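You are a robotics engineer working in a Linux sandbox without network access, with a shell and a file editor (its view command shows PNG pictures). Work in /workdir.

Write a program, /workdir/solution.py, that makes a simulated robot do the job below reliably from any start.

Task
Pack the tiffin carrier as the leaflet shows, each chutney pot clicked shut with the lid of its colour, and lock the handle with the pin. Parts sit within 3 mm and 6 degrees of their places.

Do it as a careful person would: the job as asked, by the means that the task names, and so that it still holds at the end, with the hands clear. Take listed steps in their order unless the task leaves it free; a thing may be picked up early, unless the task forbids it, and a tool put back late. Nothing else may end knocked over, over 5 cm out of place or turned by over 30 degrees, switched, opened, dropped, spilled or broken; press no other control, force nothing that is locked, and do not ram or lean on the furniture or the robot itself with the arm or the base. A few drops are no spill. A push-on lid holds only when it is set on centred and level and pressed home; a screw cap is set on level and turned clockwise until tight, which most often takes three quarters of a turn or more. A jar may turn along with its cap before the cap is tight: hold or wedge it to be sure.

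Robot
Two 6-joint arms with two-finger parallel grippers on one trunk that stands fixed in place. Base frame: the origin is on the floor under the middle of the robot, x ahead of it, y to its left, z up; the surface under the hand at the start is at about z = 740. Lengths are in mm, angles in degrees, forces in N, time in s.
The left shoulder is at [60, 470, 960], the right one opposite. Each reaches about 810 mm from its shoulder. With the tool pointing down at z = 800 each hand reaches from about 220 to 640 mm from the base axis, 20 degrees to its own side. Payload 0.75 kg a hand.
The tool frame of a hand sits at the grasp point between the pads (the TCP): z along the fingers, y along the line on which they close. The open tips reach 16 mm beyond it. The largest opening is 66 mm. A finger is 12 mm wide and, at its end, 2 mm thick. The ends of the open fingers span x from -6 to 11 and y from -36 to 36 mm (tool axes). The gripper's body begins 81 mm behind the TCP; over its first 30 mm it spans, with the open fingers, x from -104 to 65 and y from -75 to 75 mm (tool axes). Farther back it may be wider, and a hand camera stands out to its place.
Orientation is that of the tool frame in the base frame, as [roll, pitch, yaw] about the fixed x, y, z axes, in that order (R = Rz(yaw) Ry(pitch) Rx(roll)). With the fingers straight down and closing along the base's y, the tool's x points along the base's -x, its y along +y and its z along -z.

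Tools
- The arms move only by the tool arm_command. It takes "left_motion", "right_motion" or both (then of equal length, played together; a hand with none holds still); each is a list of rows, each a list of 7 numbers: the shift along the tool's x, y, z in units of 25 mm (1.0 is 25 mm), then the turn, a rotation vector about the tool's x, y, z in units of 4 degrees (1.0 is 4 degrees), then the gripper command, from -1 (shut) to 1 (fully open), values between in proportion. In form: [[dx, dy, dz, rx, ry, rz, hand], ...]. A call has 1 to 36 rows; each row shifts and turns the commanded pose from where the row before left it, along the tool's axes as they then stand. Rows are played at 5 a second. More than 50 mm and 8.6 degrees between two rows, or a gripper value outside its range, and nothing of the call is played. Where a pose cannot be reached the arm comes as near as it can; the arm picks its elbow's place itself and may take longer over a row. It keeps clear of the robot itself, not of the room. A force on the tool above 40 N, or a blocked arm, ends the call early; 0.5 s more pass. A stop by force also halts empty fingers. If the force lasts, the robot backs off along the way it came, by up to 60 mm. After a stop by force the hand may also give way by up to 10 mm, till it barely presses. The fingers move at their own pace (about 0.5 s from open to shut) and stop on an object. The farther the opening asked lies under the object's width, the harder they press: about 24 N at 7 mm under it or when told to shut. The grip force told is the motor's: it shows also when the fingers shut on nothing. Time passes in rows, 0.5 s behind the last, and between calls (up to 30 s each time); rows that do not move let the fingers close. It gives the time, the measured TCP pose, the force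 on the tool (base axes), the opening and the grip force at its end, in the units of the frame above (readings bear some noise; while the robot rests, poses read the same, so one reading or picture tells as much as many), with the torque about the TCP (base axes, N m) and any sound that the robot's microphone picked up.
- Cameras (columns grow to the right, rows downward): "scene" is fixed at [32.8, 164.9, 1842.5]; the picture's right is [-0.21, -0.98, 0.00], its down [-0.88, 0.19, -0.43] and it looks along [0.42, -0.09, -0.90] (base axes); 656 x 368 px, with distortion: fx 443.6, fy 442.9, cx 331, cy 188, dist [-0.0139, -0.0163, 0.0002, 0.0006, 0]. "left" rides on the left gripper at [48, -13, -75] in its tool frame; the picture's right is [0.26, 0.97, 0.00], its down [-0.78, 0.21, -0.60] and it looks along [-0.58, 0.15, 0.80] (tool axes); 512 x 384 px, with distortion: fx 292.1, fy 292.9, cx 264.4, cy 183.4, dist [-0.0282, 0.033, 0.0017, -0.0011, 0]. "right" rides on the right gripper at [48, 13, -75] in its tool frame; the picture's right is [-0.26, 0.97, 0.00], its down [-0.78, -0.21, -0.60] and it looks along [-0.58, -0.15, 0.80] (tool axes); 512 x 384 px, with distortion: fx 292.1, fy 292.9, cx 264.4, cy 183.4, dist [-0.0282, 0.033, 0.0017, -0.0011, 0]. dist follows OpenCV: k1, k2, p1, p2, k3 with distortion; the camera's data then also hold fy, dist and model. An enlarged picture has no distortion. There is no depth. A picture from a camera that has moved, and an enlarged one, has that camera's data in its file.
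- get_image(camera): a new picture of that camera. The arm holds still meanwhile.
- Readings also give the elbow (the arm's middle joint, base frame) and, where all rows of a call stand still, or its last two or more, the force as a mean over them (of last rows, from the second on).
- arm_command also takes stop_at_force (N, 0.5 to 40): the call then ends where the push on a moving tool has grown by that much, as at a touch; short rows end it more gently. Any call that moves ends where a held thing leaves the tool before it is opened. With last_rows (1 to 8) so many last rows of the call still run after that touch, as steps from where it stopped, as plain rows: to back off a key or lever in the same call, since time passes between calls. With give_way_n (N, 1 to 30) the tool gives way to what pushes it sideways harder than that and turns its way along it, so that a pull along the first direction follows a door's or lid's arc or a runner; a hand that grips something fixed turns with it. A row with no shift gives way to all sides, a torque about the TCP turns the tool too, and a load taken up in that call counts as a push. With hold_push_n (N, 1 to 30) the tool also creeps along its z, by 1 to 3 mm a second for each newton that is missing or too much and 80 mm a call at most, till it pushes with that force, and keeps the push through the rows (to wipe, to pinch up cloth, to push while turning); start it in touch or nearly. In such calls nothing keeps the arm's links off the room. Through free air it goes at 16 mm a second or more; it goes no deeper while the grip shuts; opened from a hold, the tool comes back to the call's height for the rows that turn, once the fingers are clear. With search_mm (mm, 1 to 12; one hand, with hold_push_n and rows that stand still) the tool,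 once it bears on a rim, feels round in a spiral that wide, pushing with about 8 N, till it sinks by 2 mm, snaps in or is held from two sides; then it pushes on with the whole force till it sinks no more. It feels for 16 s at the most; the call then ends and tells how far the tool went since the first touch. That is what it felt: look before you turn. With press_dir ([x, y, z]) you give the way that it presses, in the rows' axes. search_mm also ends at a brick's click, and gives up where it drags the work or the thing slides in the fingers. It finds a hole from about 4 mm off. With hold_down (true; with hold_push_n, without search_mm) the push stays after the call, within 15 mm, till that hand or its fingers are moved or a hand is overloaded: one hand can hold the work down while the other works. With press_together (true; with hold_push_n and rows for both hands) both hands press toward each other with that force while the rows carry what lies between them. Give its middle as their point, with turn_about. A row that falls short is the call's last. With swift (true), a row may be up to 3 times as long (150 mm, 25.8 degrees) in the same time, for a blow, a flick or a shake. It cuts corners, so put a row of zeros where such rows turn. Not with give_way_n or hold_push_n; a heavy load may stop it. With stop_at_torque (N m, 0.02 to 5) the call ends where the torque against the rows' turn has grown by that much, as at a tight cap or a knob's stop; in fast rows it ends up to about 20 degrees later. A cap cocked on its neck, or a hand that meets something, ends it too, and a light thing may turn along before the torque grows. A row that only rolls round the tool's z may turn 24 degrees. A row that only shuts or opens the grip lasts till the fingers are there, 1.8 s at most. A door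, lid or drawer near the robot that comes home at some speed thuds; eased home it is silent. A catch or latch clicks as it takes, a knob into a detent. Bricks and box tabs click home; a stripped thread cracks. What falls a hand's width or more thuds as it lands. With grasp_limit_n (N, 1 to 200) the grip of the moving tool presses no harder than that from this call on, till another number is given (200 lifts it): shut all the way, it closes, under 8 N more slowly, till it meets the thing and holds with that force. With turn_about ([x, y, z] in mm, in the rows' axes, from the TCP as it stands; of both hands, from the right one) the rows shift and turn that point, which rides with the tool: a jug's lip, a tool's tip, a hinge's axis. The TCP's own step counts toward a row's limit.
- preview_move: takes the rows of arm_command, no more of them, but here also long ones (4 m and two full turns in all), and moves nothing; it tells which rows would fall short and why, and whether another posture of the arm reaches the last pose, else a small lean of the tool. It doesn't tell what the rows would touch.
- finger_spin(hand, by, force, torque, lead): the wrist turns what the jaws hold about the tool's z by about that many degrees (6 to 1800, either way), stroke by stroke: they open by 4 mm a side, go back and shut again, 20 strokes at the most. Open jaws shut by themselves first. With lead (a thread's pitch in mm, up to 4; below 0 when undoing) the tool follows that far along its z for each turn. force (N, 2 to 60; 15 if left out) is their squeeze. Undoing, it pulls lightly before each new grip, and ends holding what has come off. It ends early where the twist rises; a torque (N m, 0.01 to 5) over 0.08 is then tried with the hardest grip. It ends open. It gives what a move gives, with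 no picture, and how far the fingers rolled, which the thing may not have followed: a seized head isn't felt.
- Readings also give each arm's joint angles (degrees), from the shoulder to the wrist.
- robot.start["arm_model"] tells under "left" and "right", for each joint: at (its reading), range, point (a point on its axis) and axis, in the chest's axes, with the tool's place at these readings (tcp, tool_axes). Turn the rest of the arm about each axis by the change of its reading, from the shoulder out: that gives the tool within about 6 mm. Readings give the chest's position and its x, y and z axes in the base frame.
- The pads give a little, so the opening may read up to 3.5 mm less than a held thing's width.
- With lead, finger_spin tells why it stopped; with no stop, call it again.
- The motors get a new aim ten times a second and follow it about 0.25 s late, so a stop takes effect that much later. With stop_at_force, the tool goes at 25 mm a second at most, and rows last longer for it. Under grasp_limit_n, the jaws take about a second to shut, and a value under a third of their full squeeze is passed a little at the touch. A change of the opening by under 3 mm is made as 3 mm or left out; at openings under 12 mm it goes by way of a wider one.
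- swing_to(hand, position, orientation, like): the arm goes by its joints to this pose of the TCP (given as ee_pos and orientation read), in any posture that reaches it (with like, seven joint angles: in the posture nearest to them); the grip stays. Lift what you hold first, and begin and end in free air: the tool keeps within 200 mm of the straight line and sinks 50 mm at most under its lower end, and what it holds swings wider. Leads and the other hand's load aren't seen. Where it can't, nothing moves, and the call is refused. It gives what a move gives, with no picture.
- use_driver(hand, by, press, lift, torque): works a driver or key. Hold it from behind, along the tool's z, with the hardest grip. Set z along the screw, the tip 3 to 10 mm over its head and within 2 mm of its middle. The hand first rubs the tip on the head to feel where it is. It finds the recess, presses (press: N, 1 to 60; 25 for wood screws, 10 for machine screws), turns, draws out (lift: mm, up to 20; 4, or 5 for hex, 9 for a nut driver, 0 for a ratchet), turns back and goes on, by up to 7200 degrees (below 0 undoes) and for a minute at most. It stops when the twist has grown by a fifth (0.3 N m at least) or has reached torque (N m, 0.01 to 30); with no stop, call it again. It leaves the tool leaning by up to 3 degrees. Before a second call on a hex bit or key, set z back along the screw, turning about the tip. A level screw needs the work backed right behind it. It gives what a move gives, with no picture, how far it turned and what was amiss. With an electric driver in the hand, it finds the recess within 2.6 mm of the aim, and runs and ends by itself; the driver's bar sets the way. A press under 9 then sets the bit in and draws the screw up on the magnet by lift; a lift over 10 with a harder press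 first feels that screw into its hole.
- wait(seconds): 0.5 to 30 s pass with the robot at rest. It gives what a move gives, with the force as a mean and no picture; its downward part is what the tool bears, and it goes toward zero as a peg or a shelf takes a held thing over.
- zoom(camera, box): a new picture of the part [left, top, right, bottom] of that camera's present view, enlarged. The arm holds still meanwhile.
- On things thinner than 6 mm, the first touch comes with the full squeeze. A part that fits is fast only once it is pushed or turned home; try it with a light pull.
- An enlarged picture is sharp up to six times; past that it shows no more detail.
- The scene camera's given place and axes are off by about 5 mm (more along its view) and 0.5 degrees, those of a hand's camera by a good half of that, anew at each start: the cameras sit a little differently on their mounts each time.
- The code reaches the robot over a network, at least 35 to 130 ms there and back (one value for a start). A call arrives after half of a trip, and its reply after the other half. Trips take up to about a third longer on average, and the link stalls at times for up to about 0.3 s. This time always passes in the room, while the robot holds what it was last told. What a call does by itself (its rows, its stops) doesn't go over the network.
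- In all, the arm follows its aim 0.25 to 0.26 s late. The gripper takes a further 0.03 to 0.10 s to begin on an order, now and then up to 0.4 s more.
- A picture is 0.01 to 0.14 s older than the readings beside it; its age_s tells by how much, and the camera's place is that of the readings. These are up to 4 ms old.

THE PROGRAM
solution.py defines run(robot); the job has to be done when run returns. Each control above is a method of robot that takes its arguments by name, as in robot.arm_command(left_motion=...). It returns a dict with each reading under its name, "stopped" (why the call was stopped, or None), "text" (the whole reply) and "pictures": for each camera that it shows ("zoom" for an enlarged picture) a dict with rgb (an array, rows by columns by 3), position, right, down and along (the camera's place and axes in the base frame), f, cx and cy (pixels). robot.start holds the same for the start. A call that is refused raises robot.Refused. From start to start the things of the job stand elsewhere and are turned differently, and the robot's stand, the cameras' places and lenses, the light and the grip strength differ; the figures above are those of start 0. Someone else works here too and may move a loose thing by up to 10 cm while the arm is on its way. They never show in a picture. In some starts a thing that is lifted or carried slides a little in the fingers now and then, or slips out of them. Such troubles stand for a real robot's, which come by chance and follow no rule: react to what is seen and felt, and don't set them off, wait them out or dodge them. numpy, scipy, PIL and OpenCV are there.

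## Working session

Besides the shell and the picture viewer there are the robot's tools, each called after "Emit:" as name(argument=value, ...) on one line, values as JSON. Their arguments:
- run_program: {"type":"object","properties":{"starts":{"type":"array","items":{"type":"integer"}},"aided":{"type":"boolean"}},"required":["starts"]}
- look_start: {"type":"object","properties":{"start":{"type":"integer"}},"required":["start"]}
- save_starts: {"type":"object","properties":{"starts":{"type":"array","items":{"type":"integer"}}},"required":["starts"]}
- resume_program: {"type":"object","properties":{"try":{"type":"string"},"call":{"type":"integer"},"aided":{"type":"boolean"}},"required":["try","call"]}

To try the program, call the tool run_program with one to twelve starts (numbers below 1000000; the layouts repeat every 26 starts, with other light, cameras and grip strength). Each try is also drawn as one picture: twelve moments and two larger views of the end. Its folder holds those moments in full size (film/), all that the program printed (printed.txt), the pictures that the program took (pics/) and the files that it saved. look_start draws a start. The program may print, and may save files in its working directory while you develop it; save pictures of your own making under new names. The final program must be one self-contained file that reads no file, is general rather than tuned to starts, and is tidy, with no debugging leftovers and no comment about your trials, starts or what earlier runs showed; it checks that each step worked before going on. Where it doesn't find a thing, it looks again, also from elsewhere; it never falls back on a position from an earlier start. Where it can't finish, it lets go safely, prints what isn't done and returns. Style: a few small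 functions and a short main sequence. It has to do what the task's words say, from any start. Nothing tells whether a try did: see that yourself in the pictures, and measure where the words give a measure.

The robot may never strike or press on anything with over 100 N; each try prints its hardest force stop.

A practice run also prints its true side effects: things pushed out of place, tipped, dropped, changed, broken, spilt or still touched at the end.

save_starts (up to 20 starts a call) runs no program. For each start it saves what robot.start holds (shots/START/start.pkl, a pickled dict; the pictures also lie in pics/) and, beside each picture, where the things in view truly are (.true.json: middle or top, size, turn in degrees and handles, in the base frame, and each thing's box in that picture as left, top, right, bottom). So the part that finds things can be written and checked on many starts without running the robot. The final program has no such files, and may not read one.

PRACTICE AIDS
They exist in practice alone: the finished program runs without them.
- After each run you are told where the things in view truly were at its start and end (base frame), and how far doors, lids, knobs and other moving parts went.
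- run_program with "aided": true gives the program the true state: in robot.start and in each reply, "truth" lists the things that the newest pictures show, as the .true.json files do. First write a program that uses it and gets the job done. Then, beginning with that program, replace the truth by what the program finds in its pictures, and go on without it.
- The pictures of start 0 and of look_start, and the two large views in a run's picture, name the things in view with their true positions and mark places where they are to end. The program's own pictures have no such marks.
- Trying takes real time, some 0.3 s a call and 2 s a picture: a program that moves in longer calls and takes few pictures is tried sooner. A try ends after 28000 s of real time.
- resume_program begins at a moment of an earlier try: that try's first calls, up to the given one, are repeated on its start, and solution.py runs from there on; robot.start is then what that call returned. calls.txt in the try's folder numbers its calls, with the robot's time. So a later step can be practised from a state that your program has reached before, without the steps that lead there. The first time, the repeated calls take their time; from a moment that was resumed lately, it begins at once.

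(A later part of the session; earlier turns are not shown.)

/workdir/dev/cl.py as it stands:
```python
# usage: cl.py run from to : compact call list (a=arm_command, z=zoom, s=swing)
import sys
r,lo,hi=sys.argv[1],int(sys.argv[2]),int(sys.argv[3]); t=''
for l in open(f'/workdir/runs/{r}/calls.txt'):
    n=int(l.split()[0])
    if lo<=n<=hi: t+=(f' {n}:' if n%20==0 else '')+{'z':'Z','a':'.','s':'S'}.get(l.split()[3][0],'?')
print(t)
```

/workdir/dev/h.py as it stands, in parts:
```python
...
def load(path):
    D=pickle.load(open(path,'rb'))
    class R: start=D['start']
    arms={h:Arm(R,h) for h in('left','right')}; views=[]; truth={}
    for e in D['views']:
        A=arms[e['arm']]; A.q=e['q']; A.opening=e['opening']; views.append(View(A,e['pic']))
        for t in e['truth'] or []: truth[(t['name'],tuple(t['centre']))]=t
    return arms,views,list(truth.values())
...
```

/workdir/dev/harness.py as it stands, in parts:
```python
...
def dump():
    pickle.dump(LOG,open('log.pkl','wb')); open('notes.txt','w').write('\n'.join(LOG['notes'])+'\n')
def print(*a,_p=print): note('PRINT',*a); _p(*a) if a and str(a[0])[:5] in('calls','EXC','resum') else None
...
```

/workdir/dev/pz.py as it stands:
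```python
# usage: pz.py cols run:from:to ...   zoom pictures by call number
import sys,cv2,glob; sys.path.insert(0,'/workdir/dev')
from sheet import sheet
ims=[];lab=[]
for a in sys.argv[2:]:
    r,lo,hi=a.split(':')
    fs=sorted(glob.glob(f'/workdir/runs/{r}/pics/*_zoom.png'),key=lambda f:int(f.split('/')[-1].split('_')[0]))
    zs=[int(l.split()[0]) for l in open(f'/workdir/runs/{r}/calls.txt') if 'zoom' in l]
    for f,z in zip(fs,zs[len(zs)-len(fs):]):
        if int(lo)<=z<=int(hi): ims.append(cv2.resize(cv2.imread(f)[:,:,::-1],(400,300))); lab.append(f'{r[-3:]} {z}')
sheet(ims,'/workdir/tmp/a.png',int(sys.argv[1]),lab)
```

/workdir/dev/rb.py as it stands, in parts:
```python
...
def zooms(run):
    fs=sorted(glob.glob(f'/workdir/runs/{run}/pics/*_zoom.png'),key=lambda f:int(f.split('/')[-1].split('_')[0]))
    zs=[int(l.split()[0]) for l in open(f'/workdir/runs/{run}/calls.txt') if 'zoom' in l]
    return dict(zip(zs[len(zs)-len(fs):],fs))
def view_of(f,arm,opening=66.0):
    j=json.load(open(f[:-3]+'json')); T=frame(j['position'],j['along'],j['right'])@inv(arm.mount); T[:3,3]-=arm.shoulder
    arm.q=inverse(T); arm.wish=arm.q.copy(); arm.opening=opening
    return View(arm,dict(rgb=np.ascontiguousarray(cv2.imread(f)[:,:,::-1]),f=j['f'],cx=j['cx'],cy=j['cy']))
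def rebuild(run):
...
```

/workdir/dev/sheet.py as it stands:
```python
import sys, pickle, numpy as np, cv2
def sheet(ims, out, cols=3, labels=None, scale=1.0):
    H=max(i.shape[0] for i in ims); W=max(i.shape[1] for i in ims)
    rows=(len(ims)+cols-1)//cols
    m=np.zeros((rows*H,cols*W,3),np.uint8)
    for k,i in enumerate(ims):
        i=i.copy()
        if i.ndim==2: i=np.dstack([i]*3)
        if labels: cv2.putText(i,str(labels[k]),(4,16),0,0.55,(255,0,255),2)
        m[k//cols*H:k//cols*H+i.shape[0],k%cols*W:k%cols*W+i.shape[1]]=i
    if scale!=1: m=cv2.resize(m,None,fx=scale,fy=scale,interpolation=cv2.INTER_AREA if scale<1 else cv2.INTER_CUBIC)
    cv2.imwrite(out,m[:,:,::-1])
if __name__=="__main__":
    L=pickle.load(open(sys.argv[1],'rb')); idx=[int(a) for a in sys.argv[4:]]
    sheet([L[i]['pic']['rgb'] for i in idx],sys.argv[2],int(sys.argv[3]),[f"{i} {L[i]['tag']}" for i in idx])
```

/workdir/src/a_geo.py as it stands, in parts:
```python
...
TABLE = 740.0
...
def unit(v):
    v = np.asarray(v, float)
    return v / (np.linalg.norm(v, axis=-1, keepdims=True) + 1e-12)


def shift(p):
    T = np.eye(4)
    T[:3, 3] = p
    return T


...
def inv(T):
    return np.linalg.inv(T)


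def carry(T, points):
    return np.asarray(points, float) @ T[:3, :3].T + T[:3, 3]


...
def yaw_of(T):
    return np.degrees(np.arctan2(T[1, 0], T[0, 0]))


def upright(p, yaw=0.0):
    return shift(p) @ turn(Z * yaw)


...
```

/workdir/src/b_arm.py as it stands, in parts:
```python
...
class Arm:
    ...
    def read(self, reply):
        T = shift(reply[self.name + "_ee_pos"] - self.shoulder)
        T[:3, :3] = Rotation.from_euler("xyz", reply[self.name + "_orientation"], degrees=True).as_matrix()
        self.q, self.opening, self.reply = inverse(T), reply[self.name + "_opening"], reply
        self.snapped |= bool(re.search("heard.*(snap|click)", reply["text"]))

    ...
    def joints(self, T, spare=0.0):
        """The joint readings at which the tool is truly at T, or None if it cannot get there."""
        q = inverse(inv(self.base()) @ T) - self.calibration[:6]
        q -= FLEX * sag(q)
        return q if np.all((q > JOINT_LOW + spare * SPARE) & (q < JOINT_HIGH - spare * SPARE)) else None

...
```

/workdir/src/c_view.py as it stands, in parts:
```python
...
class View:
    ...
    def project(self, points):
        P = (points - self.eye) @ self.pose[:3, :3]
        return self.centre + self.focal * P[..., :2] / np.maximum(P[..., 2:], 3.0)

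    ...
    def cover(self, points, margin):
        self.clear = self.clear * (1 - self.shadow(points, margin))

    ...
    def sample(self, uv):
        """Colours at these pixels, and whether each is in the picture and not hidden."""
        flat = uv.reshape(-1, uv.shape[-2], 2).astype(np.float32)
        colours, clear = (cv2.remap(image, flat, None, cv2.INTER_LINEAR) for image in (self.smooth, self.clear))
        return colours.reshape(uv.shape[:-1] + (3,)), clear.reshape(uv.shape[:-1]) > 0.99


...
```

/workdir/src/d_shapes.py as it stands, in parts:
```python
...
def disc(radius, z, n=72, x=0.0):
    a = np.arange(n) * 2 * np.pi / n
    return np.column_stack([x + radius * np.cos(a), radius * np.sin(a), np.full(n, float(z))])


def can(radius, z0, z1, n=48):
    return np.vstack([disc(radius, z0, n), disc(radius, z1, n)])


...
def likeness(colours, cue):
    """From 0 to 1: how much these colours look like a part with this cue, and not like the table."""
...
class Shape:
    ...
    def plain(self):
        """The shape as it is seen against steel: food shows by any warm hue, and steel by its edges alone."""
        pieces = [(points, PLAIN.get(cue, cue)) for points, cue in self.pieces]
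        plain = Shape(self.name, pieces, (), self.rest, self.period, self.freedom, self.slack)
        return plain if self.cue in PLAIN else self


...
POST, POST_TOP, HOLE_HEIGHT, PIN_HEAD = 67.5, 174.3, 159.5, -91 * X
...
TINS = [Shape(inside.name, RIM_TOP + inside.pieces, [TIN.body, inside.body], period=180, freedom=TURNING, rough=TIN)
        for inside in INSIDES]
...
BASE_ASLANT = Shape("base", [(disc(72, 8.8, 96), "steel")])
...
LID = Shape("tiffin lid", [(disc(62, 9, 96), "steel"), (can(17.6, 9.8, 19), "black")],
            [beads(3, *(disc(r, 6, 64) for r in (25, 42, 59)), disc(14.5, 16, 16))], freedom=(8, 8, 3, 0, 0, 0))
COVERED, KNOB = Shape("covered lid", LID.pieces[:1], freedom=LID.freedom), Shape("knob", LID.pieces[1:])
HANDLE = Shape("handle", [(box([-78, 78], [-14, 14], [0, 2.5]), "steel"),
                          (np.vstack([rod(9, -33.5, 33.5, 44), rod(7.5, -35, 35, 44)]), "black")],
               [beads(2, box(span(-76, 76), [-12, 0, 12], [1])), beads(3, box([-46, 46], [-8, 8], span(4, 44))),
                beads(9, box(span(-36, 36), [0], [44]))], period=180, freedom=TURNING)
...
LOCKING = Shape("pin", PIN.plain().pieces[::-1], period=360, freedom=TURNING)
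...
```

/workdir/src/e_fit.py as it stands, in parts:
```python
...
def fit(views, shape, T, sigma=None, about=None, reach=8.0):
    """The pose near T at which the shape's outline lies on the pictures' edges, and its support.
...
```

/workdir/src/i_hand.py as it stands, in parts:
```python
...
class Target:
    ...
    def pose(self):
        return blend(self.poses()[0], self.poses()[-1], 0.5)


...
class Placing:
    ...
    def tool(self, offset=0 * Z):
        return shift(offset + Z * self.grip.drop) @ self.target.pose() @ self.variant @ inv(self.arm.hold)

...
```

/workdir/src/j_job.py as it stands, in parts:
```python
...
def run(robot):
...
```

View /workdir/runs/041_start214/film.png

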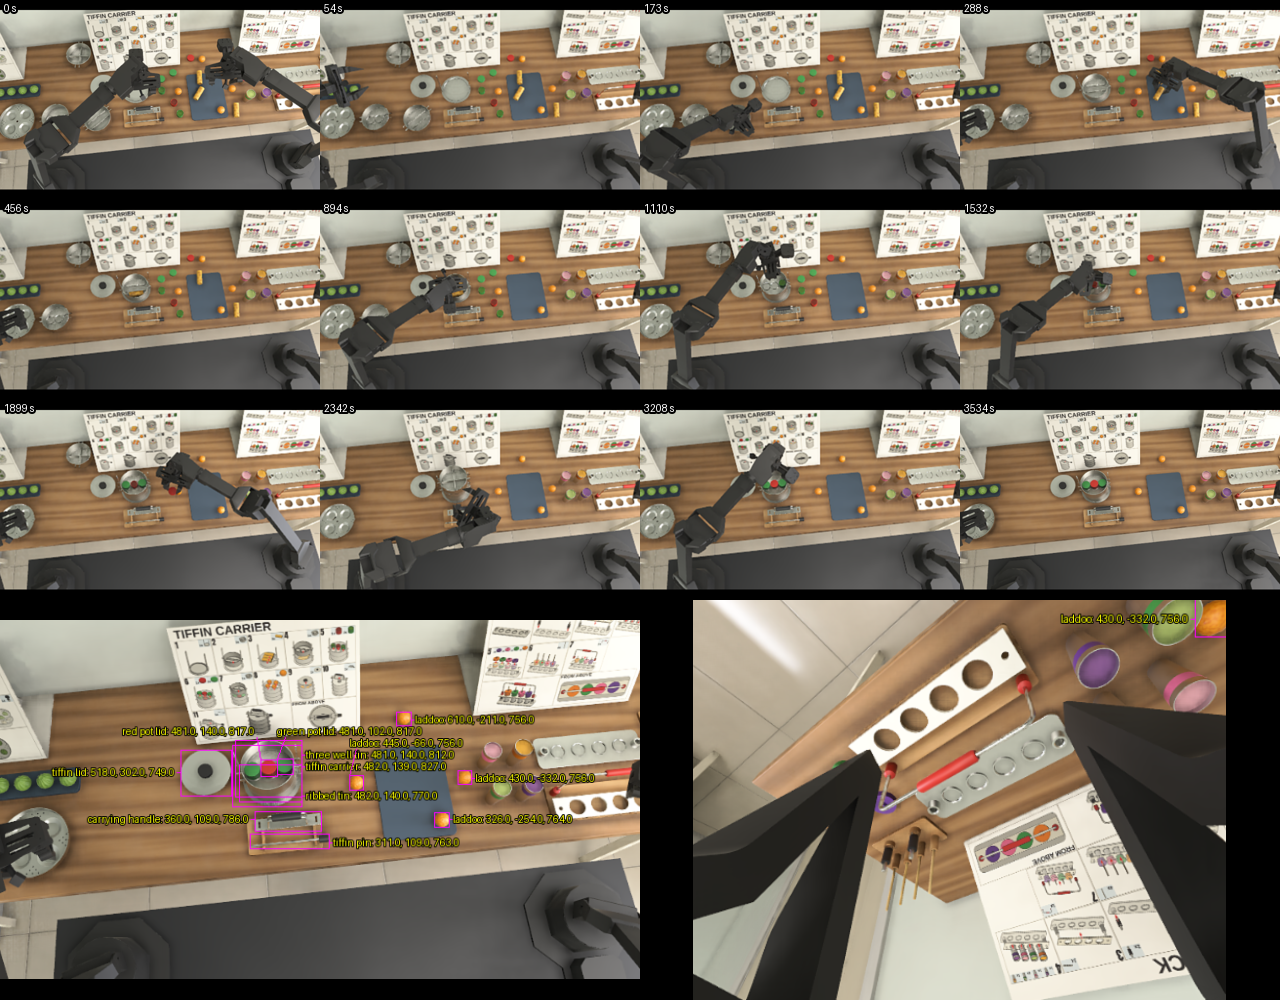

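```bash
cd /workdir; python3 dev/cl.py 041_start214 720 820; python3 - <<'E'
L=[l.split() for l in open('/workdir/runs/041_start214/calls.txt')]
print(' '.join(f"{L[i][0]}:{L[i][1]}{L[i][3][0]}" for i in range(len(L)) if 2270<float(L[i][1])<2400))
E
python3 - <<'E'
import subprocess
L=[l.split() for l in open('/workdir/runs/041_start214/calls.txt')]
z=[int(l[0]) for l in L if l[3]=='zoom' and 2280<float(l[1])<2420][:16]
subprocess.run(['python3','/workdir/dev/pz.py','4',f'041_start214:{z[0]}:{z[-1]}'])
E
```

```text
 720:..Z..Z.S.Z...Z....Z. 740:S.S..Z..Z..Z...Z.Z.Z 760:.Z.Z.Z.Z.Z.Z.Z.Z.Z.Z 780:.Z.Z.Z...Z.Z.Z.Z.Z.Z 800:.Z.Z.Z.Z.Z.Z.Z.Z.Z.Z 820:.
698:2272.0a 699:2276.9a 700:2277.0z 701:2282.6a 702:2283.8a 703:2285.6a 704:2288.1a 705:2288.2z 706:2289.8a 707:2290.6s 708:2295.6a 709:2295.6z 710:2301.7a 711:2301.7z 712:2306.8a 713:2311.7a 714:2317.1a 715:2322.9a 716:2328.5a 717:2329.7a 718:2331.4a 719:2334.4a 720:2337.9a 721:2339.3a 722:2339.4z 723:2342.3a 724:2343.3a 725:2343.4z 726:2346.9a 727:2347.7s 728:2352.7a 729:2352.7z 730:2359.2a 731:2364.1a 732:2369.1a 733:2369.2z 734:2374.8a 735:2375.9a 736:2377.7a 737:2380.3a 738:2380.4z 739:2382.0a 740:2382.8s 741:2384.7a 742:2385.4s 743:2388.1a 744:2389.5a 745:2389.6z 746:2391.9a 747:2392.9a 748:2393.0z 749:2395.7a 750:2396.7a 751:2396.8z
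```

View /workdir/tmp/a.png

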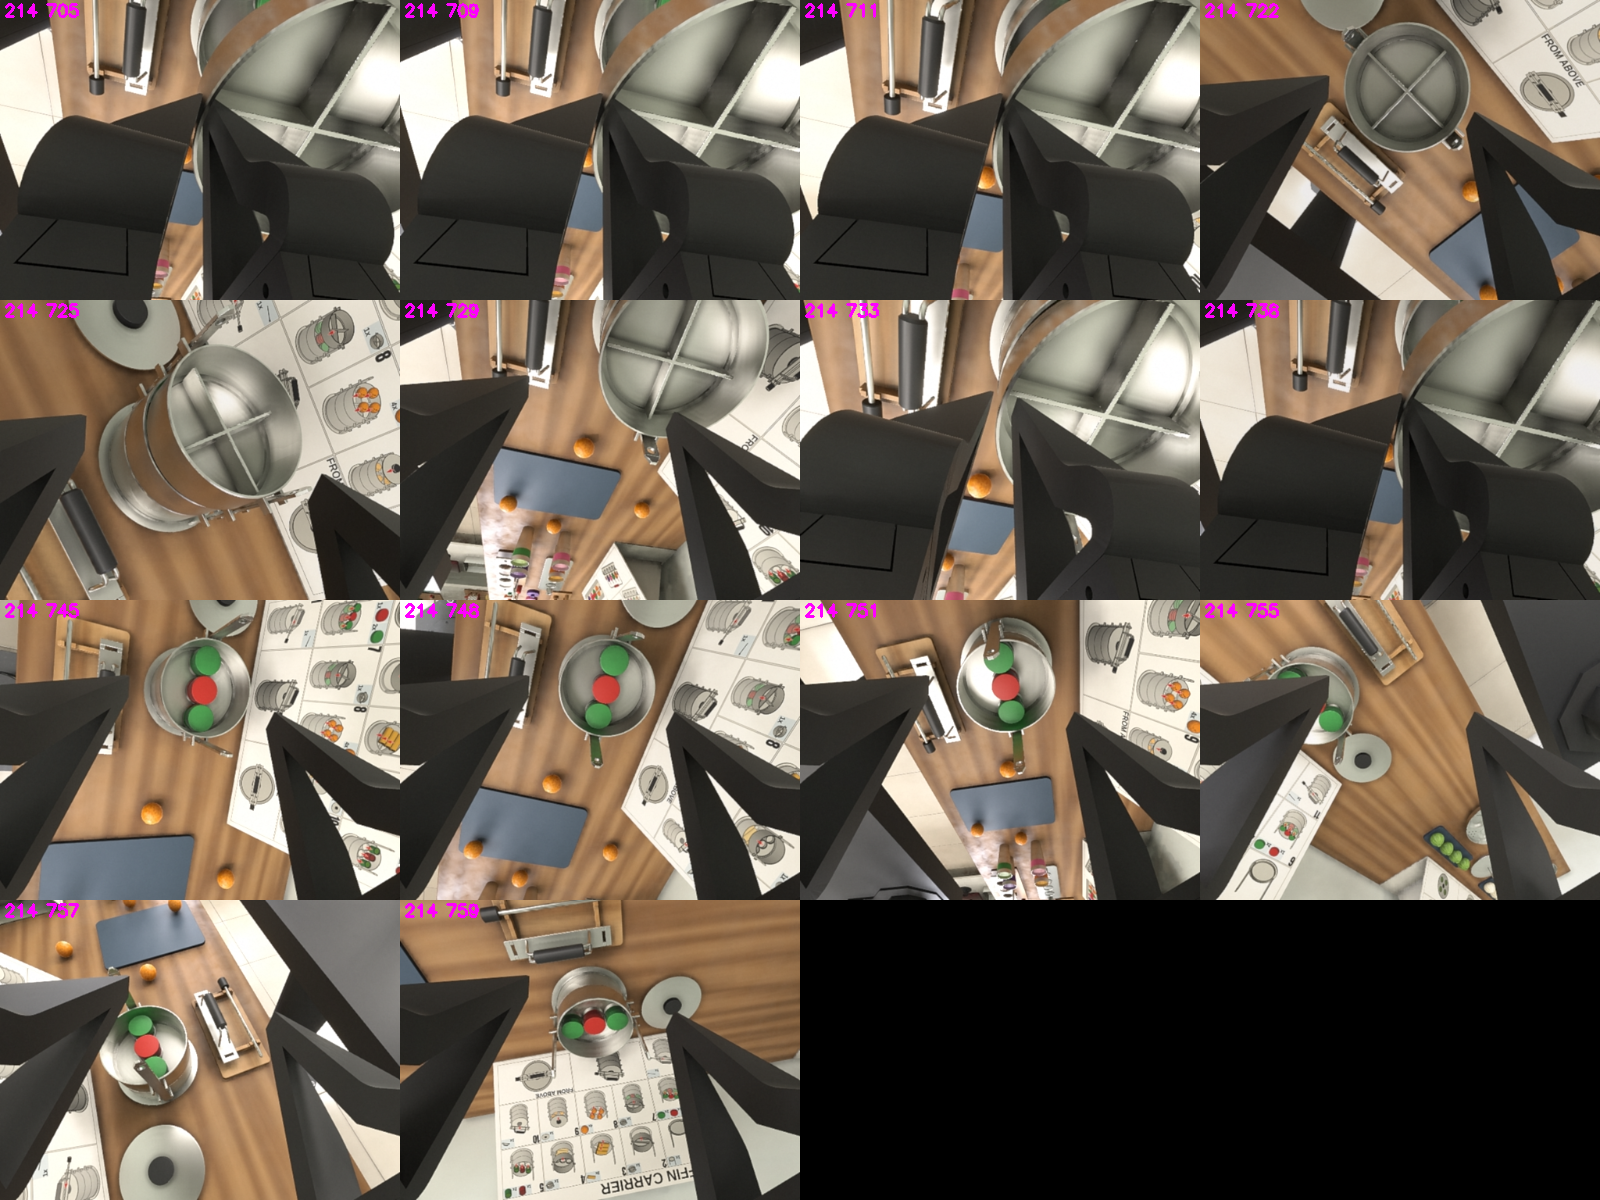

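View /workdir/runs/041_start214/film/09_2342s.png

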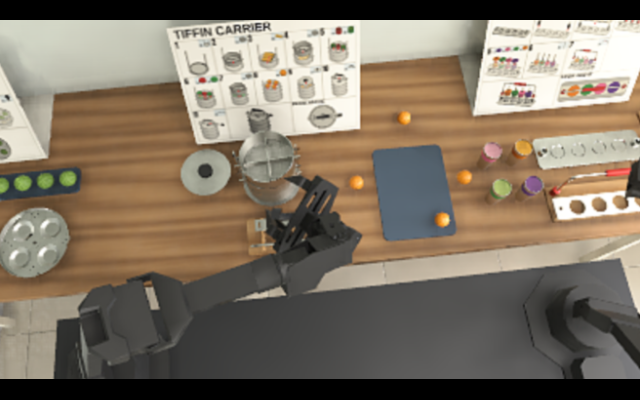

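```bash
cd /workdir; cat > tmp/t7.py <<'E'
__name__='x'
exec(open('/workdir/dev/rb.py').read())
np.set_printoptions(precision=1,suppress=True)
# side views: the enlarged ones near the carrier
for r in sorted(glob.glob('runs/039_*')+glob.glob('runs/040_*')+glob.glob('runs/041_*')):
    r=r.split('/')[1]; Zs=zooms(r); out=[]
    for k,f in Zs.items():
        j=json.load(open(f[:-3]+'json'))
        if 400<j['f']<560 and k>70: out.append(k)
    print(r,out)
E
python3 tmp/t7.py
```

```text
039_start100 [106, 298, 317, 665, 906, 928]
039_start101 [101, 362, 686, 707, 967]
039_start103 [130, 324, 690, 892]
039_start94 [105, 256, 594, 617, 882]
040_start208 [106, 365, 803, 1053]
040_start209 [104, 329, 619, 841]
040_start211 [102]
040_start213 [103, 305, 683, 706, 955]
040_start215 [104, 313, 338, 675, 960]
040_start217 [104, 336, 700, 720, 946]
040_start219 [104, 315, 339, 776, 796, 1030]
040_start222 [105, 309, 742, 849, 871, 1165]
040_start225 [101, 311, 690, 956, 980, 1004]
040_start228 [125, 326, 750, 981]
041_start210 [103, 307, 342, 716, 737, 1030]
041_start211 [104, 334, 677, 932]
041_start212 [112, 317, 796, 838, 862, 1121]
041_start214 [103, 330, 690, 725]
041_start216 [105, 305, 617, 808, 828]
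041_start218 [104, 302, 624, 847]
041_start220 [143, 359, 737, 757, 1001]
041_start221 [102, 354, 377, 749, 773, 1029]
041_start223 [104, 305, 611, 882, 904]
041_start227 [105, 349, 375, 754, 777, 1110, 1131]
041_start229 [102, 254, 658, 683, 935]
041_start237 [102, 298, 581, 603, 853]
```

```bash
cd /workdir; cat > tmp/t8.py <<'E'
__name__='x'
exec(open('/workdir/dev/rb.py').read())
np.set_printoptions(precision=1,suppress=True)
runs=sorted(glob.glob('runs/039_*')+glob.glob('runs/040_*')+glob.glob('runs/041_*'))[int(sys.argv[1])::2]
for r in runs:
    r=r.split('/')[1]; Zs=zooms(r); w=rebuild(r); arm=w.packer; C=w.carrier.pose; keys=list(Zs); out=[]
    for k,f in Zs.items():
        j=json.load(open(f[:-3]+'json'))
        if not(400<j['f']<560 and k>70): continue
        top=view_of(Zs[keys[keys.index(k)-1]],arm); side=view_of(f,arm)
        # the side view is centred on the carrier's axis at 95 mm
        ray=side.pose[:3,:3]@np.r_[(np.array([256,192])-side.centre)/side.f,1]; p=side.eye+ray*(TABLE+95-side.eye[2])/ray[2]
        opts=[]
        for n,(sh,z) in enumerate(zip(TINS+[LID],(6,48,90,132))):
            if (k<200)!=(n==0) or (200<k<450)!=(n==1): continue
            T,s=fit([top],sh,upright([p[0],p[1],TABLE+z],yaw_of(C)),[5,5,1,0,0,4*(n<3)],reach=8.0); opts.append((s,n,T,sh))
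        s,n,T,sh=max(opts,key=lambda o:o[0]); level=T; yaw=2*(n<3)
        for reach in (6.0,3.0): level=fit([side],KNOB if n==3 else sh,level,[3,3,.5,0,0,yaw],reach=reach)[0]
        tilted=fit([side],sh,level,[3,3,2,3,3,yaw],reach=3.0)[0]
        ben=upright([*level[:2,3],TABLE],yaw_of(C)); side.cover(carry(ben,can(60,10,(level-ben)[2,3]+sh.pieces[0][0][0,2])),1.0)
        base,sb=fit([side],BASE_ASLANT,ben,[4,4,.3,0,0,0],reach=7.0)
        out.append(f'{k}:{"RWQL"[n]} {(level-base)[:2,3].round(1).tolist()} t{(tilted[:2,2]*57.3).round(1).tolist()}')
    print(r[4:],C[:2,3].round(),' | '.join(out),flush=True)
E
(timeout 570 python3 tmp/t8.py 0 > tmp/o1.txt 2>&1 &); timeout 560 python3 tmp/t8.py 1 > tmp/o2.txt 2>&1; sleep 15; cat tmp/o1.txt tmp/o2.txt
```

```text
start100 [555. 234.] 106:R [0.5, -1.2] t[0.3, 0.7] | 298:W [-13.5, -1.3] t[0.5, 0.7] | 317:W [-9.5, 3.0] t[-0.1, 0.3] | 665:Q [-0.8, 0.8] t[0.0, 0.0] | 906:L [-1.5, 0.9] t[0.5, -0.5] | 928:L [-0.6, -0.0] t[-3.6, 0.5]
start103 [484. 184.] 130:R [-9.3, -3.9] t[-1.4, -0.0] | 324:W [-0.7, -2.0] t[-2.5, 0.7] | 690:Q [0.3, 0.1] t[-2.5, -0.5] | 892:L [0.1, 0.8] t[-3.0, -1.0]
start208 [538.  82.] 106:R [-0.6, 0.5] t[-0.4, -0.5] | 365:W [-0.5, -0.2] t[0.1, 1.0] | 803:L [-0.5, 0.2] t[-1.4, 0.7] | 1053:L [0.0, 1.0] t[-2.7, 2.9]
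start211 [481. 181.] 102:R [-9.4, -3.8] t[-2.5, 0.2]
start215 [478. 116.] 104:R [-8.8, -4.3] t[-1.9, 0.3] | 313:W [-11.9, -4.9] t[0.3, 0.4] | 338:W [-9.5, -3.4] t[-2.1, 0.3] | 675:Q [-10.5, -0.8] t[-0.2, 0.0] | 960:L [-0.6, -0.4] t[-3.0, -0.2]
start219 [544. 152.] 104:R [-0.2, -0.6] t[0.1, 1.0] | 315:W [-12.5, 2.1] t[-0.9, 0.3] | 339:W [-5.3, -0.1] t[2.8, -0.2] | 776:L [0.5, -2.0] t[0.0, 0.5] | 796:L [0.9, 0.7] t[-0.5, 0.3] | 1030:L [-0.4, -0.8] t[-2.8, 0.5]
start225 [474.  77.] 101:R [-11.1, -2.8] t[-0.7, -0.5] | 311:W [-0.6, 6.8] t[-0.2, 0.3] | 690:L [0.6, 1.8] t[-0.9, 0.0] | 956:L [-0.6, -0.5] t[0.2, 0.2] | 980:L [0.6, -0.3] t[-3.7, -0.2] | 1004:L [-0.2, 0.5] t[0.2, -0.3]
start210 [486.  77.] 103:R [-13.7, 1.6] t[0.1, -0.3] | 307:W [-11.4, 5.0] t[-0.2, 0.1] | 342:W [0.4, 1.4] t[-1.4, -0.2] | 716:Q [-0.7, 1.1] t[-0.3, -0.0] | 737:Q [-0.7, -1.1] t[-0.4, 0.0] | 1030:L [1.0, -1.0] t[-3.3, -0.3]
start212 [556.  80.] 112:R [0.8, -0.7] t[-0.3, -0.4] | 317:W [-0.1, 0.5] t[-0.1, 0.3] | 796:L [0.9, 2.5] t[0.9, -4.0] | 838:Q [-1.2, 2.0] t[-0.5, 0.0] | 862:Q [-0.3, 0.7] t[-0.4, -0.0] | 1121:L [0.2, 1.2] t[-3.8, -0.4]
start216 [479. 243.] 105:R [-9.6, 0.7] t[0.4, -0.2] | 305:W [-0.8, -1.5] t[0.3, 0.1] | 617:Q [-10.2, -0.8] t[-0.5, 0.3] | 808:L [0.3, 1.2] t[-4.2, 0.2] | 828:L [-0.2, -0.5] t[-3.9, 0.1]
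start220 [539. 134.] 143:R [-9.0, -3.7] t[-1.8, -1.0] | 359:W [-0.0, 8.2] t[0.0, -0.8] | 737:Q [-0.1, -1.2] t[-0.2, -0.0] | 757:Q [-0.3, -0.7] t[-0.5, -0.3] | 1001:L [0.2, 0.9] t[-3.8, -0.3]
start223 [545. 216.] 104:R [-9.3, 2.0] t[-0.2, -0.8] | 305:W [-8.8, 2.2] t[-0.8, 1.6] | 611:Q [-3.9, -4.3] t[-0.3, -0.2] | 882:L [1.3, -1.8] t[-4.4, -0.2] | 904:L [0.2, -1.1] t[0.2, 0.1]
start101 [480. 151.] 101:R [-9.5, -4.1] t[-1.4, 0.3] | 362:W [-9.2, -4.5] t[-1.2, -0.3] | 686:Q [-8.3, 1.5] t[0.8, -0.6] | 707:Q [-8.5, -0.6] t[0.3, -0.7] | 967:L [0.4, -0.4] t[-0.1, -0.6]
start94 [501. 235.] 105:R [-8.9, 1.2] t[-0.2, 0.2] | 256:W [-9.3, 1.8] t[-0.5, -0.1] | 594:L [-3.6, -6.4] t[-0.2, 1.5] | 617:Q [-9.9, 1.7] t[-0.2, -0.4] | 882:L [1.1, -0.3] t[0.5, -0.6]
start209 [513. 188.] 104:R [0.0, 1.2] t[-3.2, -0.1] | 329:W [-13.3, 0.3] t[-1.1, -0.4] | 619:Q [-9.3, -1.2] t[0.4, 0.1] | 841:L [0.8, -0.7] t[-3.3, -1.3]
start213 [502. 128.] 103:R [-7.7, 5.3] t[1.0, -0.4] | 305:W [-0.5, 0.7] t[-0.3, 0.2] | 683:Q [1.2, 0.4] t[0.4, 0.5] | 706:L [-2.7, 0.9] t[0.5, -0.2] | 955:L [1.4, -1.0] t[-2.9, -1.4]
start217 [508. 110.] 104:R [-11.1, 1.6] t[-1.2, -0.2] | 336:W [-12.1, 4.6] t[0.1, 0.8] | 700:L [-3.8, 3.7] t[1.3, 0.1] | 720:L [-3.5, 1.5] t[1.1, -0.2] | 946:L [-0.3, 0.6] t[-3.2, 0.0]
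start222 [482.  41.] 105:R [-0.2, 1.4] t[0.6, -0.7] | 309:W [-11.4, 3.6] t[-0.3, 0.4] | 742:L [1.3, -0.4] t[-4.2, 0.7] | 849:L [4.5, 5.4] t[-0.6, 0.7] | 871:L [-10.9, 6.1] t[-0.5, 0.8] | 1165:L [0.7, -0.7] t[-3.5, 0.4]
start228 [501. 136.] 125:R [-8.3, -3.7] t[-2.1, -0.2] | 326:W [-9.1, -4.4] t[-0.3, 0.1] | 750:Q [14.2, 1.5] t[-0.3, -0.0] | 981:L [0.2, 0.3] t[0.3, 0.3]
start211 [481. 182.] 104:R [-8.6, -3.3] t[-2.0, 0.5] | 334:W [-9.1, -2.9] t[-3.5, 0.6] | 677:Q [-0.7, -0.1] t[-0.9, -0.3] | 932:L [1.4, 0.5] t[0.0, -0.9]
start214 [476. 144.] 103:R [-10.1, -3.5] t[-0.9, -0.1] | 330:W [-7.7, -2.2] t[-1.8, -0.5] | 690:Q [-0.8, -0.2] t[-1.6, 0.3] | 725:Q [-0.0, -0.3] t[-2.2, -0.9]
start218 [523. 236.] 104:R [-9.4, -3.6] t[-2.0, -0.1] | 302:W [-8.4, -4.9] t[-1.7, -0.6] | 624:Q [0.2, 0.6] t[-0.8, 0.5] | 847:L [-1.0, 0.1] t[-0.1, 0.1]
start221 [542. 166.] 102:R [-0.3, 0.3] t[0.1, 0.2] | 354:W [-0.6, -1.3] t[0.5, -0.0] | 377:W [0.4, 0.7] t[1.1, 0.1] | 749:Q [0.4, 1.6] t[-1.1, -0.4] | 773:L [-2.9, -0.1] t[1.9, 0.2] | 1029:L [-0.5, -0.5] t[0.5, -0.6]
start227 [490. 140.] 105:R [-12.0, -3.7] t[1.6, 0.2] | 349:W [-0.3, -0.2] t[-0.6, 0.6] | 375:W [-12.7, -5.2] t[1.0, 0.0] | 754:Q [-12.1, 1.5] t[-0.0, 1.1] | 777:Q [-11.0, -1.0] t[-0.1, 0.4] | 1110:L [-0.5, -2.6] t[-3.4, -0.2] | 1131:L [-0.4, -1.4] t[-3.2, -0.5]
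start237 [482. 181.] 102:R [-9.5, -3.5] t[-1.0, -0.2] | 298:W [-10.9, -3.5] t[0.3, -0.8] | 581:Q [-9.4, 1.2] t[0.4, -0.6] | 603:Q [-9.4, 0.1] t[-1.2, -0.4] | 853:L [0.3, 0.6] t[0.3, -0.3]
```

```bash
cd /workdir; cat > tmp/t8.py <<'E'
__name__='x'
exec(open('/workdir/dev/rb.py').read())
np.set_printoptions(precision=1,suppress=True)
runs=sorted(glob.glob('runs/039_*')+glob.glob('runs/040_*')+glob.glob('runs/041_*'))[int(sys.argv[1])::2]
res={}
for r in runs:
    r=r.split('/')[1]; Zs=zooms(r); w=rebuild(r); arm=w.packer; C=w.carrier.pose; keys=list(Zs); out=[]
    for k,f in Zs.items():
        j=json.load(open(f[:-3]+'json'))
        if not(400<j['f']<560 and k>70): continue
        top=view_of(Zs[keys[keys.index(k)-1]],arm); side=view_of(f,arm)
        opts=[]
        for n,(sh,z) in enumerate(zip(TINS+[LID],(6,48,90,132))):
            if (k<200)!=(n==0) or (200<k<450)!=(n==1): continue
            ray=top.pose[:3,:3]@unit([0,-0.22,1]); p=top.eye+ray*(TABLE+z+sh.middle[2]-top.eye[2])/ray[2]
            for dy in (-4,0,4):
                T,s=fit([top],sh,upright([p[0],p[1],TABLE+z],yaw_of(C)+dy),[4,4,3,3,3,3*(n<3)],reach=7.0)
                black=likeness(top.sample(top.project(carry(upright([p[0],p[1],TABLE+151]),disc(9,0,12))))[0],'black').mean()
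                opts.append((s+(n==3)*(2*black-1)*3,s,n,T,sh,z))
        _,s,n,T,sh,z=max(opts,key=lambda o:o[0]); yaw=2*(n<3); T3=T
        T=fit([top],sh,upright(T[:3,3],yaw_of(T)),[3,3,2,0,0,3*(n<3)],reach=4.0)[0]
        level=upright([*T[:2,3],TABLE+z],yaw_of(T))
        for reach in (6.0,3.0): level=fit([side],KNOB if n==3 else sh,level,[3,3,.5,0,0,yaw],reach=reach)[0]
        tilted,st=fit([side],sh,level,[3,3,2,3,3,yaw],reach=3.0)
        ben=upright([*level[:2,3],TABLE],yaw_of(C)); s2=copy.copy(side); s2.cover(carry(ben,can(60,10,(level-ben)[2,3]+sh.pieces[0][0][0,2])),1.0)
        base,sb=fit([s2],BASE_ASLANT,ben,[4,4,.3,0,0,0],reach=7.0)
        res[r,k]=dict(n=n,T=T,T3=T3,level=level,tilted=tilted,base=base,top=keys[keys.index(k)-1])
        if n<3: out.append(f'{k}:{"RWQL"[n]} {(level-base)[:2,3].round(1).tolist()} t{(tilted[:2,2]*57.3).round(1).tolist()} z{T[2,3]-TABLE-z:.1f}')
    print(r[9:],' | '.join(out),flush=True)
pickle.dump(res,open(f'tmp/seat{sys.argv[1]}.pkl','wb'))
E
(timeout 570 python3 tmp/t8.py 0 > tmp/o1.txt 2>&1 &); timeout 560 python3 tmp/t8.py 1 > tmp/o2.txt 2>&1; sleep 10; cat tmp/o1.txt tmp/o2.txt
```

```text
100 106:R [0.6, -1.2] t[0.3, 0.7] z0.4 | 298:W [-0.6, 0.6] t[0.1, 0.1] z0.5 | 317:W [0.4, -0.6] t[0.2, 0.1] z0.4 | 665:Q [-0.9, 0.8] t[0.0, 0.0] z0.1
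103 130:R [-0.1, 0.6] t[0.1, 0.2] z0.8 | 324:W [0.1, 0.5] t[0.3, -0.1] z0.8 | 690:Q [0.4, 0.7] t[-0.3, -0.3] z0.9
208 106:R [0.3, 0.7] t[0.6, 0.6] z0.5 | 365:W [-0.4, 1.4] t[-0.1, 0.2] z0.9 | 803:Q [0.5, 1.8] t[0.3, 0.2] z0.3
211 102:R [0.4, -0.7] t[-0.2, 0.1] z0.7
215 104:R [0.7, -0.9] t[0.1, 0.1] z1.2 | 313:W [1.0, -1.7] t[0.2, -0.2] z0.9 | 338:W [-0.7, -0.7] t[0.2, -0.2] z0.9 | 675:Q [-1.0, -0.3] t[-0.3, -0.0] z1.2
219 104:R [0.4, -0.3] t[-0.1, 0.1] z0.5 | 315:W [0.4, 1.6] t[0.1, -0.0] z0.6 | 339:W [-0.7, -0.2] t[0.1, -0.0] z0.8 | 776:Q [-1.3, 2.1] t[-0.1, -0.1] z0.2 | 796:Q [-1.0, 0.5] t[-0.3, 0.0] z0.6
225 101:R [0.0, -0.7] t[0.2, 0.2] z0.7 | 311:W [-0.5, 0.6] t[0.3, 0.2] z0.6 | 690:Q [-0.9, 1.5] t[-0.2, -0.1] z0.6
210 103:R [-0.1, -0.7] t[0.1, 0.2] z0.6 | 307:W [2.7, -1.3] t[-3.2, 0.7] z4.0 | 342:W [0.5, -0.7] t[-0.0, -0.1] z0.4 | 716:Q [-0.6, 1.1] t[-0.3, -0.0] z0.7 | 737:Q [-0.5, -1.2] t[-0.4, 0.0] z0.7
212 112:R [-0.7, 0.8] t[-0.2, 0.3] z0.8 | 317:W [0.1, 0.6] t[-0.1, 0.3] z0.7 | 796:Q [2.0, 0.4] t[0.9, -4.4] z2.7 | 838:Q [-1.0, 2.0] t[-0.6, -0.0] z0.8 | 862:Q [-0.2, 0.7] t[-0.4, -0.0] z0.6
216 105:R [-0.6, -1.0] t[0.1, 0.3] z0.7 | 305:W [0.2, -0.1] t[-0.0, 0.1] z0.7 | 617:Q [-1.2, -0.7] t[-0.4, -0.0] z0.9
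220 143:R [1.1, -0.7] t[0.1, 0.3] z0.4 | 359:W [0.6, -1.2] t[-0.0, -0.1] z0.6 | 737:Q [-0.5, 2.7] t[-0.2, -0.1] z0.1 | 757:Q [-0.3, -0.7] t[-0.5, -0.3] z0.3
223 104:R [-0.0, -1.1] t[0.4, 0.5] z1.1 | 305:W [0.5, -1.1] t[0.4, 0.2] z1.3 | 611:Q [-0.6, -1.5] t[-0.3, -0.2] z1.3
229 102:R [-0.5, 1.0] t[0.1, 0.5] z0.7 | 254:W [0.4, 0.9] t[0.0, 0.2] z0.9 | 658:Q [-1.7, 3.3] t[-0.4, 0.0] z1.0 | 683:Q [-0.1, 1.0] t[-0.4, 0.2] z1.2
101 101:R [-0.1, 0.7] t[-0.1, 0.3] z1.1 | 362:W [-0.4, -0.4] t[0.3, 0.1] z1.0 | 686:Q [-1.0, 1.6] t[-0.2, -0.1] z1.1 | 707:Q [-1.0, -0.5] t[-0.1, -0.1] z1.0
94 105:R [0.9, -0.9] t[0.4, 0.7] z0.6 | 256:W [0.2, -0.3] t[0.3, 0.2] z0.9 | 594:Q [-1.3, 1.8] t[-0.1, -0.1] z0.6 | 617:Q [-0.4, -0.4] t[0.0, -0.0] z0.8
209 104:R [-0.2, 0.1] t[0.1, 0.2] z0.9 | 329:W [0.8, 0.2] t[0.1, 0.1] z0.9 | 619:Q [0.4, -1.4] t[-0.3, 0.0] z0.9
213 103:R [0.5, 0.3] t[0.1, 0.2] z0.7 | 305:W [0.2, 0.6] t[0.2, -0.2] z0.7 | 683:Q [-0.9, 2.0] t[0.1, -0.1] z0.2 | 706:Q [-0.6, -0.5] t[-0.0, -0.1] z0.5
217 104:R [-0.3, 0.9] t[-0.2, -0.1] z0.9 | 336:W [-0.1, -0.3] t[0.1, -0.0] z0.8 | 700:Q [-1.4, 3.0] t[-0.0, 0.0] z0.2 | 720:Q [-0.6, 0.2] t[-0.0, 0.0] z0.6
222 105:R [0.7, -0.4] t[0.0, 0.1] z0.4 | 309:W [0.3, -0.8] t[0.2, -0.3] z0.5 | 742:Q [-1.2, 1.9] t[-4.0, -1.4] z1.9 | 849:Q [-0.8, 2.3] t[-0.1, -0.1] z0.1 | 871:Q [-1.0, -0.5] t[-0.2, -0.2] z0.6
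228 125:R [1.1, -0.7] t[0.1, 0.2] z1.0 | 326:W [-0.2, -1.2] t[0.1, -0.2] z0.9 | 750:Q [-0.8, 0.1] t[-0.2, -0.4] z0.2
211 104:R [0.8, 0.8] t[-0.1, 0.0] z0.8 | 334:W [-0.2, 0.1] t[0.3, -0.1] z0.9 | 677:Q [-0.1, 0.3] t[-0.1, -0.2] z0.9
214 103:R [-0.5, 1.0] t[0.0, 0.2] z0.6 | 330:W [-1.0, 0.9] t[-0.0, 0.0] z0.9 | 690:Q [-0.1, 1.3] t[-2.1, 2.8] z3.0 | 725:Q [1.7, -0.1] t[-1.3, 3.0] z3.4
218 104:R [-0.1, -1.0] t[0.1, 0.3] z0.0 | 302:W [0.4, -0.6] t[0.4, 0.2] z0.2 | 624:Q [-0.3, -0.4] t[0.0, 0.1] z0.2
221 102:R [1.3, -0.7] t[0.0, 0.1] z0.5 | 354:W [-0.9, -1.3] t[0.2, -0.1] z0.4 | 377:W [-0.6, 0.1] t[0.3, 0.1] z0.2 | 749:Q [-1.4, 2.1] t[-0.1, 0.0] z0.1 | 773:Q [-0.9, -0.2] t[0.2, -0.0] z-0.0
227 105:R [1.6, -0.1] t[-0.0, 0.1] z0.1 | 349:W [-1.0, 1.9] t[0.3, -0.1] z0.1 | 375:W [-0.3, -0.1] t[0.4, -0.0] z0.0 | 754:Q [-0.5, 2.0] t[-0.2, -0.2] z0.3 | 777:Q [-0.1, -0.9] t[-0.2, -0.1] z0.4
237 102:R [0.0, 1.0] t[0.0, 0.3] z0.8 | 298:W [-0.4, 1.0] t[0.4, 0.1] z0.9 | 581:Q [-0.7, 1.9] t[-0.1, -0.1] z0.7 | 603:Q [-0.7, 0.5] t[-0.1, -0.2] z0.7
```

```bash
cd /workdir; cat > tmp/t9.py <<'E'
__name__='x'
exec(open('/workdir/dev/rb.py').read())
np.set_printoptions(precision=1,suppress=True)
TR={'039_start100':(526,211,-94,-1),'039_start101':(481,143,-91,0),'039_start103':(489,180,-86,0),'039_start94':(490,217,-79,1),
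'040_start208':(526,94,-89,-2),'040_start209':(511,192,-91,1),'040_start213':(506,125,-96,2),'040_start215':(482,113,-88,-1),'040_start217':(509,103,-92,-1),'040_start219':(544,144,-93,1),'040_start222':(474,39,-93,0),'040_start225':(477,65,-86,0),'040_start228':(500,129,-86,2),
'041_start211':(481,175,-87,0),'041_start237':(481,176,-88,1),'041_start210':(488,71,-91,0),'041_start212':(522,91,-89,1),'041_start216':(474,235,-90,0),'041_start218':(504,212,-86,0),'041_start220':(538,131,-87,3),'041_start221':(545,166,-92,0),'041_start223':(526,190,-79,-1.4),'041_start227':(498,139,-87,-1),'041_start229':(479,191,-92,-1)}
ims=[];lab=[]
for r,(x,y,yaw,tr) in TR.items():
    Zs=zooms(r); w=rebuild(r); k=max(Zs); j=json.load(open(Zs[k][:-3]+'json'))
    best=None
    for arm in w.arms:
        v=view_of(Zs[k],arm)
        if arm.joints(arm.tool()) is None: continue
        for dx in (-6,0,6):
          for dy in (-6,0,6):
            L,s=fit([v],COVERED,upright([x+dx,y+dy,TABLE+132],yaw+180),[4,4,1,0,0,0],reach=7.0)
            C=L@shift(-Z*132)
            H,sh=max((fit([v],HANDLE.plain(),C@upright([0,yy,151],0),[2,2,.5,0,0,1.5],reach=2.2) for yy in (-2,0,2)),key=lambda p:p[1]) if s>0.4 else (None,0)
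            if best is None or s+sh>best[0]: best=(s+sh,arm,v,L,C,H,s,sh)
    _,arm,v,L,C,H,s,sh=best
    P,sp=fit([v],LOCKING,C@shift(Z*HOLE_HEIGHT),[4,4,3,3,3,3],reach=7.0)
    P2=fit([v],LOCKING,upright(P[:3,3],yaw_of(P)),[3,3,2,0,0,3],reach=4.0)[0]
    P3=fit([v],LOCKING,upright([*P[:2,3],C[2,3]+HOLE_HEIGHT-1],yaw_of(P)),[3,3,0.3,0,0,3],reach=4.0)[0]
    print(r,arm.name,k,f'truth {tr} | vs lid {(inv(C)@P2)[0,3]:.1f} vs handle {(inv(H)@P2)[0,3]:.1f} dz {(inv(C)@P2)[2,3]-HOLE_HEIGHT:.1f} | fixed z: lid {(inv(C)@P3)[0,3]:.1f} handle {(inv(H)@P3)[0,3]:.1f} | shares {s:.2f} {sh:.2f} {sp:.2f}',flush=True)
    if r[-3:] in ('220','213','208','228'): ims.append(v.rgb); lab.append(r)
sheet(ims,'/workdir/tmp/a.png',2,lab)
E
timeout 570 python3 tmp/t9.py
```

```text
039_start100 right 1062 truth -1 | vs lid 0.9 vs handle -1.6 dz -1.2 | fixed z: lid 0.9 handle -1.6 | shares 0.58 0.79 1.00
039_start101 right 1087 truth 0 | vs lid 2.2 vs handle 1.8 dz 0.2 | fixed z: lid 2.6 handle 2.2 | shares 0.80 0.74 0.92
039_start103 right 979 truth 0 | vs lid 1.3 vs handle -0.2 dz -1.1 | fixed z: lid 1.2 handle -0.3 | shares 0.64 0.69 0.96
039_start94 right 1023 truth 1 | vs lid 3.3 vs handle 3.4 dz -1.1 | fixed z: lid 3.3 handle 3.4 | shares 0.74 0.66 0.96
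040_start208 right 1166 truth -2 | vs lid -1.2 vs handle -0.2 dz -1.5 | fixed z: lid -1.2 handle -0.3 | shares 0.81 0.76 1.00
040_start209 right 929 truth 1 | vs lid 2.6 vs handle 0.4 dz -1.5 | fixed z: lid 2.5 handle 0.4 | shares 0.55 0.81 1.00
040_start213 right 1049 truth 2 | vs lid 2.7 vs handle 1.3 dz -1.3 | fixed z: lid 2.7 handle 1.3 | shares 0.57 0.73 1.00
040_start215 right 1089 truth -1 | vs lid -0.1 vs handle 0.3 dz -0.4 | fixed z: lid -0.1 handle 0.2 | shares 0.75 0.71 0.83
040_start217 right 1065 truth -1 | vs lid 0.1 vs handle 1.1 dz -0.8 | fixed z: lid 0.2 handle 1.2 | shares 0.53 0.71 1.00
040_start219 right 1138 truth 1 | vs lid 1.4 vs handle 0.6 dz -2.6 | fixed z: lid 1.2 handle 0.4 | shares 0.57 0.74 0.96
040_start222 right 1279 truth 0 | vs lid 2.1 vs handle 1.2 dz -0.6 | fixed z: lid 2.2 handle 1.2 | shares 0.81 0.64 0.62
040_start225 right 1127 truth 0 | vs lid -0.1 vs handle -0.6 dz -0.5 | fixed z: lid -0.1 handle -0.6 | shares 0.76 0.71 1.00
040_start228 right 1069 truth 2 | vs lid 1.6 vs handle -0.6 dz -0.8 | fixed z: lid 1.6 handle -0.6 | shares 0.84 0.71 0.88
041_start211 right 1020 truth 0 | vs lid -0.2 vs handle -1.5 dz -2.2 | fixed z: lid -0.3 handle -1.5 | shares 0.62 0.78 0.96
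041_start237 left 946 truth 1 | vs lid 0.5 vs handle -0.1 dz -1.3 | fixed z: lid 0.5 handle -0.1 | shares 0.48 0.81 1.00
041_start210 right 1167 truth 0 | vs lid 1.4 vs handle 1.0 dz -1.4 | fixed z: lid 1.4 handle 1.0 | shares 0.76 0.72 1.00
041_start212 right 1220 truth 1 | vs lid 0.5 vs handle 0.4 dz -1.3 | fixed z: lid 0.5 handle 0.4 | shares 0.77 0.82 0.96
041_start216 right 960 truth 0 | vs lid 1.2 vs handle -1.3 dz -0.6 | fixed z: lid 1.3 handle -1.2 | shares 0.72 0.73 0.92
041_start218 right 1084 truth 0 | vs lid 0.6 vs handle -1.7 dz -0.3 | fixed z: lid 0.9 handle -1.5 | shares 0.77 0.69 0.88
041_start220 left 1136 truth 3 | vs lid 3.0 vs handle 0.6 dz -0.7 | fixed z: lid 3.1 handle 0.6 | shares 0.44 0.62 1.00
041_start221 right 1182 truth 0 | vs lid 2.0 vs handle 0.7 dz -2.2 | fixed z: lid 1.9 handle 0.5 | shares 0.57 0.67 1.00
041_start223 right 1011 truth -1.4 | vs lid 1.1 vs handle -2.2 dz -0.9 | fixed z: lid 1.1 handle -2.2 | shares 0.83 0.78 0.92
041_start227 right 1310 truth -1 | vs lid 1.1 vs handle 1.9 dz -1.2 | fixed z: lid 1.1 handle 1.9 | shares 0.54 0.74 1.00
041_start229 right 1052 truth -1 | vs lid -0.8 vs handle -2.3 dz 0.4 | fixed z: lid -0.5 handle -1.9 | shares 0.74 0.76 0.92
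```

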